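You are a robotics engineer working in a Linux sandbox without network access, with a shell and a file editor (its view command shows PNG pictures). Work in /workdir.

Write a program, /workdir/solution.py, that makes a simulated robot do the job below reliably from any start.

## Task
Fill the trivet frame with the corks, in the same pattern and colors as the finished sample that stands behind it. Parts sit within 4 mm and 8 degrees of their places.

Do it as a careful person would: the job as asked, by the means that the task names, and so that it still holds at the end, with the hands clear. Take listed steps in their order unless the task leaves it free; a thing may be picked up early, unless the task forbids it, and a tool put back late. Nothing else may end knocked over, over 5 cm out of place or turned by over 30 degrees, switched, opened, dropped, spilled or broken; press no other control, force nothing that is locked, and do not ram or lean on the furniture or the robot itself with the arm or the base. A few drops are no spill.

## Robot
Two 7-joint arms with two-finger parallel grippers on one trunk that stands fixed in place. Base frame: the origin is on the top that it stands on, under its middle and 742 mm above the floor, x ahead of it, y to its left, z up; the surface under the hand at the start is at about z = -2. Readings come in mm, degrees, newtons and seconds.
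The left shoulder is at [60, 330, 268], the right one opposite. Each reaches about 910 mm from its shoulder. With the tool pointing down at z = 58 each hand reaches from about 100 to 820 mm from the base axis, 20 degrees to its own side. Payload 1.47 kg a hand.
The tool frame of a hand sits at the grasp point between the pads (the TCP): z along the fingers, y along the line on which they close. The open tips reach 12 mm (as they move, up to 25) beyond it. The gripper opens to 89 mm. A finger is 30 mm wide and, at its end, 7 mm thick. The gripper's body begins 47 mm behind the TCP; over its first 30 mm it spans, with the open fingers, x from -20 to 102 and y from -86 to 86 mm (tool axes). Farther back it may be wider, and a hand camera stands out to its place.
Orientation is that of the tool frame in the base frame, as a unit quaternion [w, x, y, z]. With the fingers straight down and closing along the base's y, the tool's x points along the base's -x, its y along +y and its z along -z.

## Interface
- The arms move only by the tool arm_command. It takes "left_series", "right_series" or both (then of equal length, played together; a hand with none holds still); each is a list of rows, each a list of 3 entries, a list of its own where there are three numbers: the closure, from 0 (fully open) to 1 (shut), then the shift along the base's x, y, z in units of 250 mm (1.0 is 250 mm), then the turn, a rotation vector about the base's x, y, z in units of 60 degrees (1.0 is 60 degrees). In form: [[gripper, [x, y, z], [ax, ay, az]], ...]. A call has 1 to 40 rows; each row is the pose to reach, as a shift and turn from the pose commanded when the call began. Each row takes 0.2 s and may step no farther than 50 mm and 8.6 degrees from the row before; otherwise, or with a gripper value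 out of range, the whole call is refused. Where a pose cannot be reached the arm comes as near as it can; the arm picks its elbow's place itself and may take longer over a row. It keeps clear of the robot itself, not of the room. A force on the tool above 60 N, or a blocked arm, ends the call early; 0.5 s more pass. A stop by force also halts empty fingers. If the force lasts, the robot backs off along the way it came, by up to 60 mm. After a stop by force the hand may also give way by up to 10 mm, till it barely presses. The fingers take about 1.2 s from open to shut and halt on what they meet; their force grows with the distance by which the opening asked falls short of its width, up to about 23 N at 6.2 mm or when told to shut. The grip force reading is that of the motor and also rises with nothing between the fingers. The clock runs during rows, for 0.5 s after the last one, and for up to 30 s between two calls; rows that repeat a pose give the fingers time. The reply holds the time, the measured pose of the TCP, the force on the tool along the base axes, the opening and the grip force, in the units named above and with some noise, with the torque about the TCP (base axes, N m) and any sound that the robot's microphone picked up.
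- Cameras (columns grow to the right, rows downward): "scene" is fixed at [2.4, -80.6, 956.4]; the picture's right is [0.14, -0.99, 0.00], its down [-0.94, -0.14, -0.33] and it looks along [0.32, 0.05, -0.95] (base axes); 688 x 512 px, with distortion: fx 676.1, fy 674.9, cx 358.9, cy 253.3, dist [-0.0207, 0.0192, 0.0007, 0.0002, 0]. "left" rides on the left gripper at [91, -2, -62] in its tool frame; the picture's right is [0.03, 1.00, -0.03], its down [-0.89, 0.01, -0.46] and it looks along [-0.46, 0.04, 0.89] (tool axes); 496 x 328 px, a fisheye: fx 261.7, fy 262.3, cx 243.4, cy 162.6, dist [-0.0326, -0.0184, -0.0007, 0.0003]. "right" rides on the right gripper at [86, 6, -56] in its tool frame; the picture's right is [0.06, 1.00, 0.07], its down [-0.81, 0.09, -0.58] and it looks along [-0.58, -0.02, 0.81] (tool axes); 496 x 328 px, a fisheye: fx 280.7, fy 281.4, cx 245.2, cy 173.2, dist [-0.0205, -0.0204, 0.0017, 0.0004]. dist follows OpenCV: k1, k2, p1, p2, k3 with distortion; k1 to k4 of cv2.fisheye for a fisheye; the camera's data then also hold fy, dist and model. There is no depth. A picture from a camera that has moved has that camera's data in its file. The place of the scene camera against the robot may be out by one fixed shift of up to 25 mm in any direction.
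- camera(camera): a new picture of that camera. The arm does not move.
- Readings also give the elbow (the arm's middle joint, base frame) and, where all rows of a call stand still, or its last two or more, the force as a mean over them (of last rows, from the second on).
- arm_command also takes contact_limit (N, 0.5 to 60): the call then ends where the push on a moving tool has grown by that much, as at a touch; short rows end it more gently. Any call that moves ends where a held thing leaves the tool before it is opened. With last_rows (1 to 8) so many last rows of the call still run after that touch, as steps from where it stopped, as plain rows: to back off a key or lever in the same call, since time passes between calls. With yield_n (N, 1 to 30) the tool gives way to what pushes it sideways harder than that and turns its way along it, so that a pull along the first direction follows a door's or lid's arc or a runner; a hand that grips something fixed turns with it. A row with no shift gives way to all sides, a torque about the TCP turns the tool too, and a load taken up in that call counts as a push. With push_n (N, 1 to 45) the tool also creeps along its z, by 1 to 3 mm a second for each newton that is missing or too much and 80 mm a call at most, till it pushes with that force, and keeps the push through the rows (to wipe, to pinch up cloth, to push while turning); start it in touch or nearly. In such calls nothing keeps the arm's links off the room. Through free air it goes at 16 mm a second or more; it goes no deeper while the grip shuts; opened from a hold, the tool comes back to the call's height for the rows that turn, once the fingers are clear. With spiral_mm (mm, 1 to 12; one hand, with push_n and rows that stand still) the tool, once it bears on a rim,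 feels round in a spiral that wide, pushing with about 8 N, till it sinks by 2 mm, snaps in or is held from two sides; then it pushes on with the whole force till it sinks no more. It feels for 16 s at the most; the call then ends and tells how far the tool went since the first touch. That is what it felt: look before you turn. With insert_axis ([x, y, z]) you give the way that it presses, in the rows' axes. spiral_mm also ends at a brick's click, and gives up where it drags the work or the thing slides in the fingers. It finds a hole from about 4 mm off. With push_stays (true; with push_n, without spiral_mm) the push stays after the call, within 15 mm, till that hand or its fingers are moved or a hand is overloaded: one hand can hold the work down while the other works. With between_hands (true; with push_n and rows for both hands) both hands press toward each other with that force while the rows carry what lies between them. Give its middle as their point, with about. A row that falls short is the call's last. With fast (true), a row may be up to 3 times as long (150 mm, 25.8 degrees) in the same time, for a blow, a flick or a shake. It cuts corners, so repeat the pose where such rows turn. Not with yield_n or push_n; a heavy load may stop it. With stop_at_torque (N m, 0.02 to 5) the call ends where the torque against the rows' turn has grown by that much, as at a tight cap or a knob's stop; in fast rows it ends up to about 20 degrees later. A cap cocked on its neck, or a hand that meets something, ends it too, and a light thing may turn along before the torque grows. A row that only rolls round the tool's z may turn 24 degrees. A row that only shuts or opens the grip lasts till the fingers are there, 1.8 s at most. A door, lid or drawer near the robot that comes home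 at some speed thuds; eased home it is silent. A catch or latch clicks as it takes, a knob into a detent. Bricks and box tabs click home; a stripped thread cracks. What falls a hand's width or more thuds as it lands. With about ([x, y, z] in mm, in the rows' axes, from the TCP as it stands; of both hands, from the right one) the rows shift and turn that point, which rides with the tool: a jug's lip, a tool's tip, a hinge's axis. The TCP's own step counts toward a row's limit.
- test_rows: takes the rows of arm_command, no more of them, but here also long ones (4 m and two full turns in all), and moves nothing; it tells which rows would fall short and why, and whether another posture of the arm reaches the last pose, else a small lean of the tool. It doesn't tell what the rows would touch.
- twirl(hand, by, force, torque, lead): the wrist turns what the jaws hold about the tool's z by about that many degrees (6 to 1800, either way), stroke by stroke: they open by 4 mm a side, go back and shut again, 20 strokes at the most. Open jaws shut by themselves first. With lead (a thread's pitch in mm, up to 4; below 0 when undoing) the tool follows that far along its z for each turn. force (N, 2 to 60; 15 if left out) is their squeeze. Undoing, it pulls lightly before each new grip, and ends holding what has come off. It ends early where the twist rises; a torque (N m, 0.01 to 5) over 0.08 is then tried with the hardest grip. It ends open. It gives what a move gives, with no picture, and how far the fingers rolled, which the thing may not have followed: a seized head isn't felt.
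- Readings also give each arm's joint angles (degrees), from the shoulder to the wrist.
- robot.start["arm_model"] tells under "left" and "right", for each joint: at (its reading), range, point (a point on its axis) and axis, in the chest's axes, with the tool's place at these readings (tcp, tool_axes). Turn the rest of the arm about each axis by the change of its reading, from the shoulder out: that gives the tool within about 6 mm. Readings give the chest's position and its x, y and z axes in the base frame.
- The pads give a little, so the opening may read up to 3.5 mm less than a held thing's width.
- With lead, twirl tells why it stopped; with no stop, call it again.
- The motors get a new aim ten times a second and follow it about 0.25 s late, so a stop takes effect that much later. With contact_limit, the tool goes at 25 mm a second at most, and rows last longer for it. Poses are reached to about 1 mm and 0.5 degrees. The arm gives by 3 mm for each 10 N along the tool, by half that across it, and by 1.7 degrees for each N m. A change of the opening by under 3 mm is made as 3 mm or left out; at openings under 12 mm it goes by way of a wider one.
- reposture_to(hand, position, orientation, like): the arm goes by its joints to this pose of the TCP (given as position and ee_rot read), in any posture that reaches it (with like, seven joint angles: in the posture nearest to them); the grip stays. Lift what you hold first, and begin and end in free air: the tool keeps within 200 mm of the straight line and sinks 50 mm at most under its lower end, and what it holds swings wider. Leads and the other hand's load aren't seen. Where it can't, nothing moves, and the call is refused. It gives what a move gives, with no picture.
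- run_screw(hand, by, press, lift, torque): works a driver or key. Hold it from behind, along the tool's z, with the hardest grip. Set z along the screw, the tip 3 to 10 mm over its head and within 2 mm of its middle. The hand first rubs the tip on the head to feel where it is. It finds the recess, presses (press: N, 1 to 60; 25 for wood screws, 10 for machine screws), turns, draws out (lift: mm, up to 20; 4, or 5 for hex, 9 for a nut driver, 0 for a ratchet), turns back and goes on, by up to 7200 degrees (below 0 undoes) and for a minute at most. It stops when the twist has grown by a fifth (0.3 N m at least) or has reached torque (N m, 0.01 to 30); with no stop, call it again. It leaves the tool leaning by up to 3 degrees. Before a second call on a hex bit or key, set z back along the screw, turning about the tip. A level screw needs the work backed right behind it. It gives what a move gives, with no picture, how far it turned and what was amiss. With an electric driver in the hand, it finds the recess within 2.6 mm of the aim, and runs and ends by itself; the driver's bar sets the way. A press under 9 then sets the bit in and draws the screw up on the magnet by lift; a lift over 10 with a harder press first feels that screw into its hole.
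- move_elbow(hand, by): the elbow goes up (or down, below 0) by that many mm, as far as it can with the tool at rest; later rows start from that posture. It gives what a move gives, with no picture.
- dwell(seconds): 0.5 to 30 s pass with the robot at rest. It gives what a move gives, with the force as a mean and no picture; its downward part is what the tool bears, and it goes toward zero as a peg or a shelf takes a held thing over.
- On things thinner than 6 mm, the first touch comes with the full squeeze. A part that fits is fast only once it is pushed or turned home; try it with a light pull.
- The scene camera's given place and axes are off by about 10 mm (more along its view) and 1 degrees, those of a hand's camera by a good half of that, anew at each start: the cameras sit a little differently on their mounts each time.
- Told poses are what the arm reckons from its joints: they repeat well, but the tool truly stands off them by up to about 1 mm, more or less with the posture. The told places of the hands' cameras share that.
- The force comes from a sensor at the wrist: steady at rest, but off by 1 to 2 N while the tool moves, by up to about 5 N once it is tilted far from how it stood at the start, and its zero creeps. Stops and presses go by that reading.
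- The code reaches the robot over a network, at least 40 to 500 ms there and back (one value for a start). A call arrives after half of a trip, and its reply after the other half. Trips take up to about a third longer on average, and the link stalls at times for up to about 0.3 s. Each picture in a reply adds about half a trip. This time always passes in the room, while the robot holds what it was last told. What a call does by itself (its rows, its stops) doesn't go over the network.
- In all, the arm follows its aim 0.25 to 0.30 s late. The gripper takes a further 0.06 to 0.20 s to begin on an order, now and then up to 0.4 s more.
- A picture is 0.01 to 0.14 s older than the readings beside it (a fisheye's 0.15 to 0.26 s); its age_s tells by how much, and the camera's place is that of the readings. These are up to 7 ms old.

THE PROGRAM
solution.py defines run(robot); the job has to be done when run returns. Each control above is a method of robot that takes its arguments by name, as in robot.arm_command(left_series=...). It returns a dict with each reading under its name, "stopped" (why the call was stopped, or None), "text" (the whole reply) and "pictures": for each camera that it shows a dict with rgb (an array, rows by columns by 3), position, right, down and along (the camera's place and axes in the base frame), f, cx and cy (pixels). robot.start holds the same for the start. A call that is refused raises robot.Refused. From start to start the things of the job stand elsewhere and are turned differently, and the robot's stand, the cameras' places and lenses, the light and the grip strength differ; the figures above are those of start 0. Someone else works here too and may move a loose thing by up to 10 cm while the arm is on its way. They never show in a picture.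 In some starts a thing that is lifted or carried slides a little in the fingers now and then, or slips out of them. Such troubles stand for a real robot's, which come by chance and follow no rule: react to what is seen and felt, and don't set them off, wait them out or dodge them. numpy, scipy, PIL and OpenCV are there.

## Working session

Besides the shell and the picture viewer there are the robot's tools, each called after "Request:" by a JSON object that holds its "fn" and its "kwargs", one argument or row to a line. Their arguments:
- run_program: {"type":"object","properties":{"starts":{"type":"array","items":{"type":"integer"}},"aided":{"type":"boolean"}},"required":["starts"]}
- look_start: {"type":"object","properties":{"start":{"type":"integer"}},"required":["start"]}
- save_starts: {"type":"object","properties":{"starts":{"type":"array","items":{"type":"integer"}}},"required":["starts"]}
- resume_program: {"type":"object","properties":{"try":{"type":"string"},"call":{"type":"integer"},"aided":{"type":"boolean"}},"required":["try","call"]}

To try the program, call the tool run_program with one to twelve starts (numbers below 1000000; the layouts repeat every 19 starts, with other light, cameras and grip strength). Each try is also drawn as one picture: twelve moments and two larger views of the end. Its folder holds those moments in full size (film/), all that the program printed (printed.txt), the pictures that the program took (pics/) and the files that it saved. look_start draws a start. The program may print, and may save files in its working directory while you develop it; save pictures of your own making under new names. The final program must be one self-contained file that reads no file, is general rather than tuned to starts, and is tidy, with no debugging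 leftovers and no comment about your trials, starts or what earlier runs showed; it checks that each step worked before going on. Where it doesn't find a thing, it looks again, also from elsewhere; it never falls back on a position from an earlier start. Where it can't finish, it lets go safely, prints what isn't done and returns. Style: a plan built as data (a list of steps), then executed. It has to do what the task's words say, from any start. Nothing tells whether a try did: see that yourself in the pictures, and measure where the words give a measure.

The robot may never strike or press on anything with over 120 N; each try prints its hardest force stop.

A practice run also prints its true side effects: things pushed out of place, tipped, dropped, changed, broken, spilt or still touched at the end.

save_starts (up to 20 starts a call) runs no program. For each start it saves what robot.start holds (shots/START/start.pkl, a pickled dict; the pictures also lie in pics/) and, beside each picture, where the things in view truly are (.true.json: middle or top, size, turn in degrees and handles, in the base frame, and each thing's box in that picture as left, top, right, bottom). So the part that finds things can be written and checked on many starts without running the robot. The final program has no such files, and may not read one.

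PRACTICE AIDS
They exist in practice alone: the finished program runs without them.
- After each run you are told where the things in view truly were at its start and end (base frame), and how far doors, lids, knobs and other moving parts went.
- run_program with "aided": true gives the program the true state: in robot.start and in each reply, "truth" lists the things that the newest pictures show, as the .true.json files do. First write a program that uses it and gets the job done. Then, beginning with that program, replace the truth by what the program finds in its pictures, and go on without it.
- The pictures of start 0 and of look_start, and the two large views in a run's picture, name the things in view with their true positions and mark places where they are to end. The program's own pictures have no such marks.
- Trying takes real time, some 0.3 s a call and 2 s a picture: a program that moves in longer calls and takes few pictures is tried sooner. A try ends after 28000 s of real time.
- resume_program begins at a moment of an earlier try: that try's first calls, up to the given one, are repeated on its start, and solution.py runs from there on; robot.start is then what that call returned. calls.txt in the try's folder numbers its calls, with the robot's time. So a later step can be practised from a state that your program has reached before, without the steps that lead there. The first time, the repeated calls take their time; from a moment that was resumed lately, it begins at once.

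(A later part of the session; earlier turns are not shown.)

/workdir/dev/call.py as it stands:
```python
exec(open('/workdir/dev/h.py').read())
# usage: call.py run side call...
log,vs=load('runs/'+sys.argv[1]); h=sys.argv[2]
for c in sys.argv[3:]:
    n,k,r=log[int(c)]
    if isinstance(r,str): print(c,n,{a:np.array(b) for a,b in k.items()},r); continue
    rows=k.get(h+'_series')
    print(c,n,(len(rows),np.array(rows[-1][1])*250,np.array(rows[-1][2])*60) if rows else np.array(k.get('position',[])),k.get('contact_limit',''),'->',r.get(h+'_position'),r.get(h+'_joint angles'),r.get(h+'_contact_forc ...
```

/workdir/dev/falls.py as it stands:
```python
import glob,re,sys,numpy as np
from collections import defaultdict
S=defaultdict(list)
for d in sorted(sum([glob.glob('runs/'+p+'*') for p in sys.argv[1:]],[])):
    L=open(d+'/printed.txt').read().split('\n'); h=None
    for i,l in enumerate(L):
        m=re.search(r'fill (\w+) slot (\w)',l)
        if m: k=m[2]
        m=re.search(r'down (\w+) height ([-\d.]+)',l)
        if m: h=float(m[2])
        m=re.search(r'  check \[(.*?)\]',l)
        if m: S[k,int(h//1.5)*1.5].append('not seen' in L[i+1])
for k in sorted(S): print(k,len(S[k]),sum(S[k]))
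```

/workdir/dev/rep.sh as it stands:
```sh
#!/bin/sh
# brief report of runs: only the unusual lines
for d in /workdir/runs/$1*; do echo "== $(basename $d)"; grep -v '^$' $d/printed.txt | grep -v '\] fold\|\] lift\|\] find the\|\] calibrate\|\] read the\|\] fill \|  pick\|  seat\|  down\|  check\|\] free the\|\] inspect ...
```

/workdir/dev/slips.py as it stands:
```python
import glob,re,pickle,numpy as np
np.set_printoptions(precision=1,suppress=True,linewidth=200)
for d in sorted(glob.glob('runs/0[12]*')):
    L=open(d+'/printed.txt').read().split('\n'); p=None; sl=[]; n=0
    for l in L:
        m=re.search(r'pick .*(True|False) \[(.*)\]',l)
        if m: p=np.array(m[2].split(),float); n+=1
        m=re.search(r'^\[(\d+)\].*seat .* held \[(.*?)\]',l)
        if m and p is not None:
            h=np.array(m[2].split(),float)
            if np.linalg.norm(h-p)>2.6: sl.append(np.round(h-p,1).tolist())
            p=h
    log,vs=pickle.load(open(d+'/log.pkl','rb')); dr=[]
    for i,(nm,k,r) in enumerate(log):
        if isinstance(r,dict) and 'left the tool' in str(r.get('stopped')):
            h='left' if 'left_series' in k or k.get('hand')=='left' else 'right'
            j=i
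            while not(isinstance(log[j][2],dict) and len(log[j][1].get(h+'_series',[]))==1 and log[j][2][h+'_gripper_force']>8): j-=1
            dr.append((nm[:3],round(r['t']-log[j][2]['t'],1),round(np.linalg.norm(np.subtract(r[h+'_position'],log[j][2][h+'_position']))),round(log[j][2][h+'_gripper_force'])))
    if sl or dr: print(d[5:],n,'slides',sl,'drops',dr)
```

```bash
cd /workdir; python dev/slips.py | grep ^021; python dev/falls.py 021; sh dev/rep.sh 021 170 26
```

```text
021_start0 19 slides [] drops [('rep', 5.0, 131, 23)]
021_start109 19 slides [] drops [('arm', 3.7, 65, 24)]
021_start113 19 slides [[-1.0, -0.1, 3.2]] drops [('arm', 2.2, 36, 22)]
021_start211 23 slides [] drops [('arm', 4.6, 212, 21)]
021_start216 23 slides [[-1.0, 0.4, 3.3], [1.1, -0.6, 2.7]] drops [('arm', 4.2, 144, 24), ('arm', 8.5, 375, 24), ('arm', 10.8, 410, 24)]
('A', 0.0) 18 0
('A', 1.5) 27 0
('A', 3.0) 20 2
('A', 4.5) 5 2
('A', 6.0) 1 1
('B', 0.0) 8 0
('B', 1.5) 18 1
('B', 3.0) 24 1
('B', 4.5) 21 1
== 021_start0
[58]     boards 4 [(([345. , 305.9,   8.6]), 255, 160, 0.93), (([ 314.5, -209. ,    8.6]), 217, 162, 0.91)] 3
[71]     corks Counter({(False, True): 10, (True, True): 8})
[196]   the cork is not seen to lie in its slot
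[200]     inspect 8 weakest [7.7 6.9 6.6] strays [] 0.87
[333]   # elbow right [197.0, -89.0, 376.1]
[334]   # elbow right [197.0, -89.0, 376.1]
[352]   # reposture_to ['stopped (left hand): the held thing left the tool']
[352]   the left arm was stopped on its way
[353]   the left arm fell short of its aim
[357]     inspect 17 weakest [7.6 7.1 7. ] strays [] 0.72
[366]     boards 4 [(([342. , 304.6,   8.6]), 258, 164, 0.92), (([ 313.9, -208.6,    8.6]), 217, 164, 0.92)] 3
[380]     corks Counter({(False, True): 1})
[400]     inspect 18 weakest [7.3 7.3 7. ] strays [] 0.86
[401] Done: the frame is filled like the sample.
[401] cpu 122
== 021_start109
[58]     boards 4 [(([ 343.4, -180.5,   -0.4]), 221, 155, 0.9), (([403. , 334.4,  -0.4]), 283, 152, 0.91)] 16
[72]     corks Counter({(False, True): 10, (True, True): 8})
[110]   # arm_command ['stopped in row 6 (left hand): the held thing left the tool']
[110]   the left arm was stopped on its way
[115]     inspect 2 weakest [9.2 7.1] strays [] 0.97
[118]     not as expected [364.9 -53.    1.5] 7.3
[372]   the cork is not seen to lie in its slot
[376]     inspect 16 weakest [7.6 7.1 6.8] strays [(([-7.2, -0.5, 10.9]), ([-0.,  1.,  0.]), 8.8)] 0.85
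[380]     roll left True [-0.2 -0.1 -0.7] [-7.  -2.3 -0.1]
[382]       end [  7.3   0.8 -14.3]
[388]     inspect 17 weakest [7.3 7.1 7. ] strays [] 0.89
[410]     inspect 18 weakest [7.2 6.9 6.5] strays [] 0.89
[411] Done: the frame is filled like the sample.
[411] cpu 120
== 021_start113
[66]     boards 4 [(([275. , -40.4,   3. ]), 225, 165, 0.91), (([297.2, 479.5,   3. ]), 274, 143, 0.92)] 12
[81]     corks Counter({(False, True): 10, (True, True): 8})
[109]   # elbow right [151.0, -68.0, 376.1]
[165]     not as expected [230.5 501.7  15.7] 6.2
[236]   the cork is not seen to lie in its slot
[240]     inspect 9 weakest [7.  6.7 6.4] strays [] 0.77
[317]   # arm_command ['stopped in row 1 (right hand): the held thing left the tool']
[317]   the right arm was stopped on its way
[322]     inspect 13 weakest [6.8 6.4 6.3] strays [] 0.92
[385]   the cork is not seen to lie in its slot
[389]     inspect 16 weakest [7.  6.4 6.3] strays [(([-6.7, -0.2, 11.8]), ([-0.,  1., -0.]), 7.9)] 0.84
[395]     roll right True [ 0.4 -0.3 -0.3] [-9.2 -1.3 -0.9]
[397]       end [ -9.4  -0.5 -14.7]
[403]     inspect 17 weakest [6.5 6.5 6.4] strays [] 0.85
[423]     inspect 18 weakest [6.7 6.6 6.4] strays [] 0.88
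[424] Done: the frame is filled like the sample.
[424] cpu 141
== 021_start211
[57]     boards 4 [(([ 351.9, -160.9,    0.5]), 232, 143, 0.91), (([287.2, 352.7,   0.5]), 293, 156, 0.92)] 15
[71]     corks Counter({(False, True): 10, (True, True): 8})
[149]   # elbow right [172.2, -77.2, 378.9]
[150]   # elbow right [172.9, -74.0, 370.9]
[151]   # elbow right [173.2, -75.1, 371.2]
[177]   # elbow right [190.0, -85.0, 377.0]
[179]   # elbow right [192.1, -82.9, 368.0]
[180]   # elbow right [193.1, -79.8, 360.0]
[181]   # elbow right [193.1, -79.8, 360.0]
[182]   # elbow right [190.9, -83.9, 373.1]
[248]   # arm_command ['stopped in row 10 (left hand): the held thing left the tool']
[248]   the left arm was stopped on its way
[253]     inspect 10 weakest [8.3 8.  7.8] strays [] 0.94
[348]     not as expected [174.  326.9   2.4] 6.2
[358]     boards 4 [(([ 351. , -160. ,    0.5]), 232, 146, 0.9), (([286.6, 352.7,   0.5]), 293, 159, 0.91)] 15
[399]     corks Counter({(False, True): 1})
[408]   #REFUSED reposture_to it found no way there; nothing moved
[434]     boards 4 [(([ 350.2, -161.6,    0.5]), 231, 144, 0.91), (([286.6, 352.7,   0.5]), 292, 155, 0.92)] 17
[472]     corks Counter()
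[472]   no fitting cork can be taken
[476]     inspect 17 weakest [8.2 7.7 7. ] strays [] 0.79
[485]     boards 4 [(([ 351.9, -160.7,    0.5]), 232, 144, 0.92), (([286.7, 352.4,   0.5]), 294, 156, 0.92)] 17
[501]     corks Counter({(False, True): 1})
[508]   the fingers met something on their way down
[516]     inspect 17 weakest [8.1 7.9 7.3] strays [] 0.87
[521]   the left arm was stopped on its way
== 021_start214
[60]     boards 4 [(([290. , 322.8,   5.4]), 285, 150, 0.92), (([ 276.5, -184.6,    5.4]), 227, 143, 0.9)] 14
[73]     corks Counter({(False, True): 10, (True, True): 8})
[174]   the cork is not seen to lie in its slot
[178]     inspect 6 weakest [7.2 6.6 6.5] strays [] 0.87
[182]     not as expected [349.6 350.1  14.3] 6.2
[290]   the cork is not seen to lie in its slot
[294]     inspect 12 weakest [8.1 7.6 6.5] strays [(([-48.9,  -8.5,  11.4]), ([-1., -0., -0.]), 8.6)] 0.87
[300]     roll right True [ 0.5  0.1 -0.6] [-1.5 -4.6 -1. ]
[302]       end [ -4.9  -0.4 -14.6]
[308]     inspect 13 weakest [6.8 6.6 6.4] strays [] 0.85
[377]   the left arm has no clear way there
[382]     inspect 17 weakest [8.1 7.8 6.8] strays [] 0.91
[415]     inspect 18 weakest [8.3 8.1 7.3] strays [] 0.89
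[416] Done: the frame is filled like the sample.
[416] cpu 147
== 021_start216
[24] the left camera's sightings of the frame disagree; looking again
[78]     boards 4 [(([380.9, 286.8,   6.4]), 249, 148, 0.91), (([ 355.8, -198.2,    6.4]), 218, 160, 0.91)] 10
[94]     corks Counter({(False, True): 10, (True, True): 8})
[117]   # arm_command ['stopped in row 10 (left hand): the held thing left the tool']
[117]   the left arm was stopped on its way
[122]     inspect 1 weakest [10.1] strays [] 0.89
[130]   the left arm has no clear way there
[141]     inspect 1 weakest [9.8] strays [] 0.9
[245]   # elbow right [209.0, -97.0, 377.9]
[246]   # elbow right [209.0, -97.0, 377.9]
[304]   # arm_command ['stopped in row 5 (left hand): the held thing left the tool']
[304]   the cork slipped out
[310]     inspect 11 weakest [8.2 7.6 7.2] strays [] 0.88
[356]   # arm_command ['stopped in row 5 (left hand): the held thing left the tool']
[356]   the cork slipped out
[362]     inspect 13 weakest [7.8 7.  6.6] strays [(([41.8, 14.9, 16.9]), ([ 1. , -0.1, -0.3]), 6.6)] 0.83
[367]     roll right True [-0.2  0.3 -4.3] [  9.9  14.5 -11.6]
[369]       end [  5.4 -16.8 -15.2]
[375]     inspect 13 weakest [8.2 7.8 7.4] strays [(([45.6, 13.8, 15.8]), ([ 1. , -0.1, -0.3]), 7.4)] 0.92
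[379]     roll right True [-0.3  0.3 -3.8] [22.   4.2  0. ]
[381]       end [-19.9   9.9 -15.6]
[387]     inspect 13 weakest [8.4 8.1 7.3] strays [(([46.3, 12.7, 16. ]), ([ 1. , -0.1, -0.2]), 7.3)] 0.87
[391]     roll right True [ 0.2 -0.1 -3.5] [22.   3.1  0. ]
[393]       end [ 20.2  -8.5 -15.6]
[399]     inspect 13 weakest [8.2 7.7 7.6] strays [(([47. , 12.7, 16.3]), ([ 1. , -0.1, -0.2]), 7.6)] 0.88
[403]     roll right True [-0.2  0.1 -4. ] [  4.    5.  -10.5]
== 021_start219
[59]     boards 4 [(([ 338.6, -135.5,    3.8]), 230, 153, 0.91), (([424. , 358. ,   3.8]), 282, 144, 0.92)] 18
[73]     corks Counter({(False, True): 10, (True, True): 8})
[204]   the cork is not seen to lie in its slot
[208]     inspect 8 weakest [7.3 7.2 7. ] strays [] 0.87
[369]   #REFUSED reposture_to it found no way there; nothing moved
[372]   #REFUSED reposture_to it found no way there; nothing moved
[372]   the left arm has no clear way there
[384]     inspect 17 weakest [7.4 7.4 7.2] strays [] 0.89
[403]     inspect 18 weakest [7.3 7.3 7. ] strays [] 0.86
[404] Done: the frame is filled like the sample.
[404] cpu 118
== 021_start74
[63]     boards 4 [(([235.1, 491.7,   6. ]), 276, 148, 0.91), (([333.9,   2.8,   6. ]), 215, 153, 0.91)] 18
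[81]     corks Counter({(False, True): 10, (True, True): 8})
[107]   # elbow right [160.2, -69.9, 373.9]
[109]   # elbow right [126.0, -59.9, 376.3]
[110]   # elbow right [121.0, -59.1, 374.0]
[112]   # elbow right [122.0, -57.0, 368.1]
[113]   # elbow right [121.8, -55.1, 362.0]
[114]   # elbow right [122.1, -54.0, 362.0]
[115]   # elbow right [123.1, -55.2, 362.9]
[116]   # elbow right [122.9, -57.9, 369.9]
[118]   # elbow right [123.0, -57.0, 370.0]
[245]   the cork is not seen to lie in its slot
[249]     inspect 8 weakest [7.2 7.  6.5] strays [(([44.1, 51.8, 11.9]), ([0., 1., 0.]), 8.0)] 0.91
[253]     roll left True [ 0.8  0.3 -0.1] [-8.  -3.3 -1. ]
[255]       end [ -8.4   1.4 -15.1]
[261]     inspect 9 weakest [7.2 7.1 6.8] strays [] 0.91
[411]   #REFUSED reposture_to it found no way there; nothing moved
[424]     inspect 18 weakest [7.2 7.2 6.4] strays [] 0.8
[425] Done: the frame is filled like the sample.
[425] cpu 114
```

View /workdir/runs/021_start211/film.png

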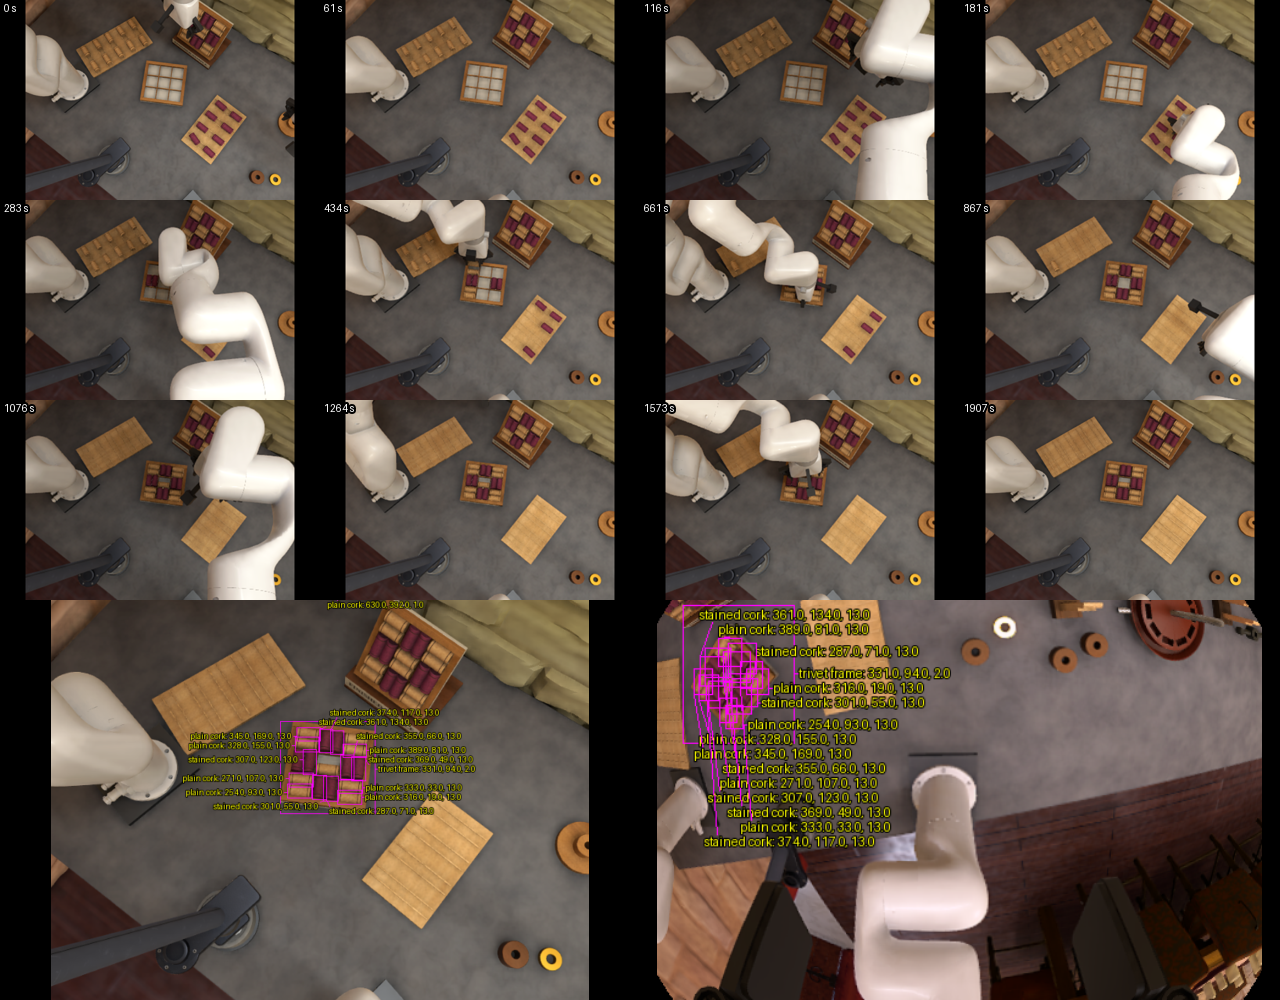

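```bash
cd /workdir && grep -v '^$' runs/021_start211/printed.txt | awk -F'[][]' '$2>=236 && $2<=254 || $2>=500' | cut -c1-200 | head -70; python dev/call.py 021_start211 left 245 246 247 248 249
```

```text
[236]       down False height 4.3 off [ 0.4 -0.2  2. ]
[240]       check [-0.2 -0.6  0.8] 2.0 7.6 0.83
[240] fill plain slot A of cell (1, -1)
[243]     pick left [228.5 322.7  10.3] 8.4 z [-0.3  0.  -0.9] True [-0.  -0.  27.4] 56
[248]   # arm_command ['stopped in row 10 (left hand): the held thing left the tool; the commanded pose is now the measured one']
[248]   the left arm was stopped on its way
[248] free the hand
[248] inspect the frame
[253]     inspect 10 weakest [8.3 8.  7.8] strays [] 0.94
[253] fill plain slot A of cell (1, -1)
[501]     corks Counter({(False, True): 1})
[506]     pick left [629.5 391.6   1.3] 11.0 z [ 0.3  0.2 -0.9] True [-0.  -0.  27.4] 56
[508]   the fingers met something on their way down
[508] free the hand
[509] inspect the frame
[516]     inspect 17 weakest [8.1 7.9 7.3] strays [] 0.87
[516] fill plain slot B of cell (0, 0)
[521]   the left arm was stopped on its way
[521] free the hand
[521] inspect the frame
[526]     inspect 17 weakest [8.  8.  7.4] strays [] 0.87
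[526] fill plain slot B of cell (0, 0)
[531]     pick left [629.8 391.4   1.4] 10.8 z [ 0.3  0.2 -0.9] True [-0.  -0.  27.4] 56
[533]   the fingers met something on their way down
[533] free the hand
[534] inspect the frame
[541]     inspect 17 weakest [8.1 7.8 7.4] strays [] 0.85
[541] fill plain slot B of cell (0, 0)
[546]   the left arm was stopped on its way
[546] free the hand
[546] inspect the frame
[551]     inspect 17 weakest [8.1 8.  7.9] strays [] 0.9
[551] fill plain slot B of cell (0, 0)
[556]   the left arm was stopped on its way
[556] free the hand
[556] inspect the frame
[561]     inspect 17 weakest [8.1 8.  7.3] strays [] 0.88
[561] fill plain slot B of cell (0, 0)
[566]     pick left [629.5 391.2   1.3] 10.9 z [ 0.3  0.2 -0.9] True [-0.  -0.  27.4] 56
[568]   the fingers met something on their way down
[568] free the hand
[569] inspect the frame
[576]     inspect 17 weakest [8.1 8.  7.4] strays [] 0.83
[576] fill plain slot B of cell (0, 0)
[581]   the left arm was stopped on its way
[581] free the hand
[581] inspect the frame
[586]     inspect 17 weakest [8.1 8.1 7.6] strays [] 0.88
[586] fill plain slot B of cell (0, 0)
[591]   the left arm was stopped on its way
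[591] free the hand
[591] inspect the frame
[596]     inspect 17 weakest [8.1 8.  7.8] strays [] 0.83
[596] fill plain slot B of cell (0, 0)
[601]     pick left [629.6 391.5   1.6] 10.9 z [ 0.3  0.2 -0.9] True [-0.   0.  27.4] 56
[603]   the fingers met something on their way down
[603] free the hand
[604] inspect the frame
[611]     inspect 17 weakest [8.1 8.  7.6] strays [] 0.83
[611] fill plain slot B of cell (0, 0)
[616]   the left arm was stopped on its way
[616] free the hand
[616] inspect the frame
[621]     inspect 17 weakest [8.2 8.2 7.8] strays [] 0.85
[621] fill plain slot B of cell (0, 0)
[626]   the left arm was stopped on its way
[626] free the hand
[626] inspect the frame
[631]     inspect 17 weakest [8.  7.7 7.6] strays [] 0.92
[631] fill plain slot B of cell (0, 0)
245 arm_command (11, array([ -7.45,   1.04, -20.67]), array([0., 0., 0.])) 2.5 -> [238.1, 320.6, 36.0] [4.1, -16.4, 0.2, 169.4, -1.7, 47.3, -2.5] [0.9, -0.3, 0.6] 55.4 []
246 arm_command (1, array([0., 0., 0.]), array([0., 0., 0.]))  -> [237.4, 321.4, 36.2] [4.0, -16.6, 0.2, 169.5, -1.8, 47.3, -2.6] [0.8, 0.0, 1.2] 43.9 []
247 arm_command (5, array([12.19, -1.71, 33.83]), array([-0., -0.,  0.]))  -> [249.7, 319.3, 70.1] [4.3, -21.8, 0.3, 165.8, -1.4, 56.2, -2.7] [0.9, -0.2, 0.5] 43.9 []
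248 arm_command (13, array([ 139.15, -238.41,    1.11]), array([  5.68, -19.79,  47.47]))  -> [371.3, 161.6, 74.4] [10.4, -2.2, 18.1, 146.9, 1.0, 40.7, 54.7] [0.4, -0.4, 0.6] 35.6 ['stopped in row 10 (left hand): the held thing left the tool; the commanded pose is now the measured one']
249 arm_command (1, array([0., 0., 0.]), array([0., 0., 0.]))  -> [371.2, 161.6, 74.1] [10.4, -2.3, 18.1, 147.1, 1.1, 40.5, 54.5] [0.5, -0.1, 0.4] 88.6 []
```

```bash
cd /workdir && grep -v '^$' runs/021_start216/printed.txt | awk -F'[][]' '$2>=340 && $2<=470' | grep -v '\] inspect the\|\] put a\|  end' | sed 's/array//g' | cut -c1-200 | head -50
```

```text
[340]     seat ((1, 0), -1) held [ 0.6 -0.1 24.2] 8.8 frame [198.   73.   10.1] 81.5 0.65 off [-0.1 -0.8 29.7] z [ 0.  0. -1.]
[342]       down True height 0.8 off [-0.3 -0.3 -0.5]
[346]       check [-0.3  1.   0.2] 1.0 8.2 0.82
[346] fill stained slot B of cell (1, 0)
[349]     pick left [ 377.  -243.8   18.1] 9.7 z [ 0.  0. -1.] True [ 0.   0.  27.6] 57
[355]     seat ((1, 0), 1) held [ 0.6 -0.  28.2] 8.2 frame [197.9  72.9  10.1] 81.7 0.7 off [ 3.3  0.3 29.9] z [-0.1  0.  -1. ]
[356]   # arm_command ['stopped in row 5 (left hand): the held thing left the tool; the commanded pose is now the measured one']
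[356]       down False height 18.0 off [ 1.2  0.1 12.2]
[356]   the cork slipped out
[356] free the hand
[362]     inspect 13 weakest [7.8 7.  6.6] strays [(([41.8, 14.9, 16.9]), ([ 1. , -0.1, -0.3]), 6.6)] 0.83
[367]     roll right True [-0.2  0.3 -4.3] [  9.9  14.5 -11.6]
[375]     inspect 13 weakest [8.2 7.8 7.4] strays [(([45.6, 13.8, 15.8]), ([ 1. , -0.1, -0.3]), 7.4)] 0.92
[379]     roll right True [-0.3  0.3 -3.8] [22.   4.2  0. ]
[387]     inspect 13 weakest [8.4 8.1 7.3] strays [(([46.3, 12.7, 16. ]), ([ 1. , -0.1, -0.2]), 7.3)] 0.87
[391]     roll right True [ 0.2 -0.1 -3.5] [22.   3.1  0. ]
[399]     inspect 13 weakest [8.2 7.7 7.6] strays [(([47. , 12.7, 16.3]), ([ 1. , -0.1, -0.2]), 7.6)] 0.88
[403]     roll right True [-0.2  0.1 -4. ] [  4.    5.  -10.5]
[411]     inspect 13 weakest [8.4 7.7 7.6] strays [(([47.5, 12.7, 15.6]), ([ 1. , -0.1, -0.2]), 7.6)] 0.87
[415]     roll right True [-0.1  0.  -4.4] [ 3.8  4.  -9. ]
[423]     inspect 13 weakest [8.4 7.7 7.5] strays [(([48.1, 12.8, 16.4]), ([ 1. , -0.1, -0.2]), 7.5)] 0.89
[425]     pick right [190.9 122.9  25.1] 7.5 z [-0.1 -0.2 -1. ] True [-5.   0.  27.6] 51
[440]     inspect 13 weakest [8.5 8.2 8.1] strays [] 0.87
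[440] fill stained slot B of cell (1, 0)
[443]     pick right [334.9 249.   16.2] 10.3 z [ 0.  0. -1.] True [ 0.   0.  25.1] 57
[449]     seat ((1, 0), 1) held [ 0.6 -0.4 25. ] 9.0 frame [197.1  73.8   8.8] 81.7 0.85 off [-4.  -0.3 28.3] z [ 0.1 -0.  -1. ]
[451]       down True height 4.9 off [-0.2  0.4 -0.4]
[455]       check [0.8 0.5 1.6] 1.1 9.8 0.92
[455] fill stained slot A of cell (-1, 0)
[458]     pick right [ 438.5 -169.9   15.9] 10.6 z [ 0.  0. -1.] True [ 0.   0.  22.6] 57
[465]     seat ((-1, 0), -1) held [-0.  -0.1 22.9] 9.4 frame [196.9  73.2   8.7] 81.8 0.86 off [ 0.7  0.4 29.7] z [ 0.  0. -1.]
[467]       down True height 3.6 off [-0.1 -0.1  0.8]
```

```bash
cd /workdir && for r in 0 109 113 211 216; do grep -v '^$' runs/021_start$r/printed.txt | grep 'pick\|left the tool' | grep -B1 'left the tool' | grep pick | cut -c1-140; done; python dev/call.py 021_start219 left 367 368 369 370 371 372; python dev/call.py 021_start74 left 409 410 411 412 413;  python dev/call.py 021_start211 left 506 507 508 519 520 521; grep -v '^$' runs/021_start214/printed.txt | awk -F'[][]' '$2>=370 && $2<=400' | cut -c1-170; cat dev/pics.py; python dev/pics.py 021_start211 1.5 1 506
```

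```text
[347]     pick left [440.  350.2  17.3] 10.0 z [ 0.2  0.  -1. ] True [-0.  -0.  27.4] 55
[105]     pick left [ 373.6 -144.3    8.7] 9.1 z [ 0.  0. -1.] True [ 0.   0.  22.5] 57
[312]     pick right [189.5 -75.1  12.2] 9.4 z [ 0.  0. -1.] True [ 0.   0.  27.6] 58
[243]     pick left [228.5 322.7  10.3] 8.4 z [-0.3  0.  -0.9] True [-0.  -0.  27.4] 56
[112]     pick left [ 335.3 -156.7   18. ] 10.0 z [ 0.  0. -1.] True [ 0.   0.  27.6] 57
[297]     pick left [428.9 326.7  18.2] 10.1 z [ 0.  0. -1.] True [ 0.   0.  22.6] 57
[349]     pick left [ 377.  -243.8   18.1] 9.7 z [ 0.  0. -1.] True [ 0.   0.  27.6] 57
367 arm_command (5, array([-6.41, -2.59, 35.33]), array([ 0., -0.,  0.]))  -> [517.5, 307.1, 75.3] [66.3, 15.9, -60.0, 139.2, 20.3, 24.3, 166.8] [0.2, -0.5, -0.6] 45.5 []
368 arm_command (4, array([ 0.,  0., 80.]), array([0., 0., 0.]))  -> [517.6, 307.3, 156.2] [102.0, 19.0, -98.9, 135.3, 22.2, 39.5, 164.4] [0.1, -0.1, -0.6] 45.5 []
369 reposture_to {'hand': array('left', dtype='<U4'), 'position': array([322.65, 113.03, 155.73]), 'orientation': array([0.  , 0.05, 1.  , 0.  ]), 'like': array([  39.54,  -19.54,   -0.  ,  149.2 ,    0.  ,   50.33, -146.71])} it found no way there; nothing moved
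370 arm_command (5, array([-79.9 ,   3.9 ,  94.27]), array([0., 0., 0.]))  -> [437.7, 311.1, 250.5] [127.3, 42.1, -131.6, 139.6, 31.6, 62.9, 153.8] [-0.1, -0.4, -0.5] 45.5 []
371 arm_command (2, array([ 0.  ,  0.  , 28.71]), array([0., 0., 0.]))  -> [437.9, 311.7, 278.8] [127.1, 42.6, -134.1, 135.7, 29.9, 67.5, 154.1] [0.0, -0.1, -0.9] 45.5 []
372 reposture_to {'hand': array('left', dtype='<U4'), 'position': array([322.65, 113.03, 278.71]), 'orientation': array([0.  , 0.05, 1.  , 0.  ]), 'like': array([  39.54,  -26.85,   -0.  ,  134.08,    0.  ,   72.77, -146.71])} it found no way there; nothing moved
409 arm_command (5, array([17.97,  1.11, 31.18]), array([ 0., -0.,  0.]))  -> [163.8, 450.1, 70.3] [-38.9, -22.5, 8.4, 168.0, -12.1, 61.7, 160.2] [0.1, -0.4, 0.4] 46.9 []
410 arm_command (1, array([ 0.,  0., 20.]), array([0., 0., 0.]))  -> [162.8, 449.7, 90.4] [-38.3, -27.1, 8.1, 167.1, -11.1, 67.1, 158.6] [0.0, -0.4, 0.5] 46.9 []
411 reposture_to {'hand': array('left', dtype='<U4'), 'position': array([289.43, 253.69,  90.51]), 'orientation': array([ 0.  , -0.13,  0.99,  0.  ]), 'like': array([  18.43,  -34.13,    0.  ,  172.11,   -0.  ,   42.02, -146.87])} it found no way there; nothing moved
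412 arm_command (5, array([ 52.09,  60.72, 120.  ]), array([0., 0., 0.]))  -> [215.6, 511.2, 211.3] [-41.2, -23.6, 6.2, 142.7, -13.1, 86.7, 151.5] [0.4, -0.4, 0.5] 46.9 []
413 reposture_to [289.43 253.69  82.15]  -> [290.0, 253.6, 82.4] [18.6, -32.1, -0.3, 172.6, -0.1, 39.6, -146.7] [0.2, -0.4, 0.1] 46.9 []
506 camera []  -> None None None None []
507 arm_command (2, array([  9.9 ,   8.52, -30.29]), array([ 0.  ,  0.  , -0.82])) 4.5 -> [616.9, 380.0, 47.2] [1.2, 25.3, -5.2, 121.1, -29.6, 20.5, -115.1] [-0.8, -1.1, 0.5] 55.4 []
508 arm_command (11, array([  5.64,   4.98, -20.67]), array([0., 0., 0.])) 2.5 -> [616.9, 380.4, 47.5] [1.2, 25.2, -5.2, 121.2, -29.7, 20.4, -114.9] [-0.9, -0.3, 1.0] 55.4 ["l changed by as much as was asked; the commanded pose now lies on the row's line, as far along as the tool got"]
519 reposture_to [474.29 343.63 359.54]  -> [474.5, 343.4, 360.2] [0.8, -18.4, 0.7, 116.1, -6.6, 75.0, -135.7] [0.3, -0.5, 0.8] 56.2 []
520 arm_command (24, array([ 144.89,   38.82, -280.  ]), array([0., 0., 0.])) 4.5 -> [609.9, 379.9, 358.8] [-1.0, 8.1, -1.9, 88.0, -6.0, 75.9, -140.3] [0.3, -0.7, 0.9] 55.4 ["l changed by as much as was asked; the commanded pose now lies on the row's line, as far along as the tool got"]
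521 arm_command (15, array([-135.55,  -36.32,    0.  ]), array([0., 0., 0.]))  -> [473.8, 343.3, 359.0] [1.2, -18.6, 0.4, 116.4, -6.7, 74.9, -135.5] [0.4, -0.5, 0.7] 55.4 []
[371]       down True height 4.3 off [0.1 0.1 0.5]
[375]       check [0.1 0.2 0.8] 1.2 10.7 0.9
[375] fill plain slot B of cell (0, 0)
[377]   the left arm has no clear way there
[377] free the hand
[377] inspect the frame
[382]     inspect 17 weakest [8.1 7.8 6.8] strays [] 0.91
[382] fill plain slot B of cell (0, 0)
[385]     pick left [196.  395.4  17.5] 6.8 z [-0.3  0.1 -0.9] False [-0. -0. 22.] 34
[399]     pick left [280.8 287.1  14.6] 8.9 z [-0.2  0.  -1. ] True [-0.  -0.  27.5] 57
exec(open('/workdir/dev/h.py').read())
# usage: pics.py run zoom cols call call ...
log,vs=load('runs/'+sys.argv[1]); z=float(sys.argv[2]); cols=int(sys.argv[3]); ims=[]
for c in sys.argv[4:]:
    v=min(vs,key=lambda v:abs(v.call-int(c))); im=np.clip(v.rgb,0,255).astype(np.uint8).copy(); label(im,f'{v.call} {v.tag}'); ims.append(im)
sheet(ims,'/workdir/o.png',cols,z)
```

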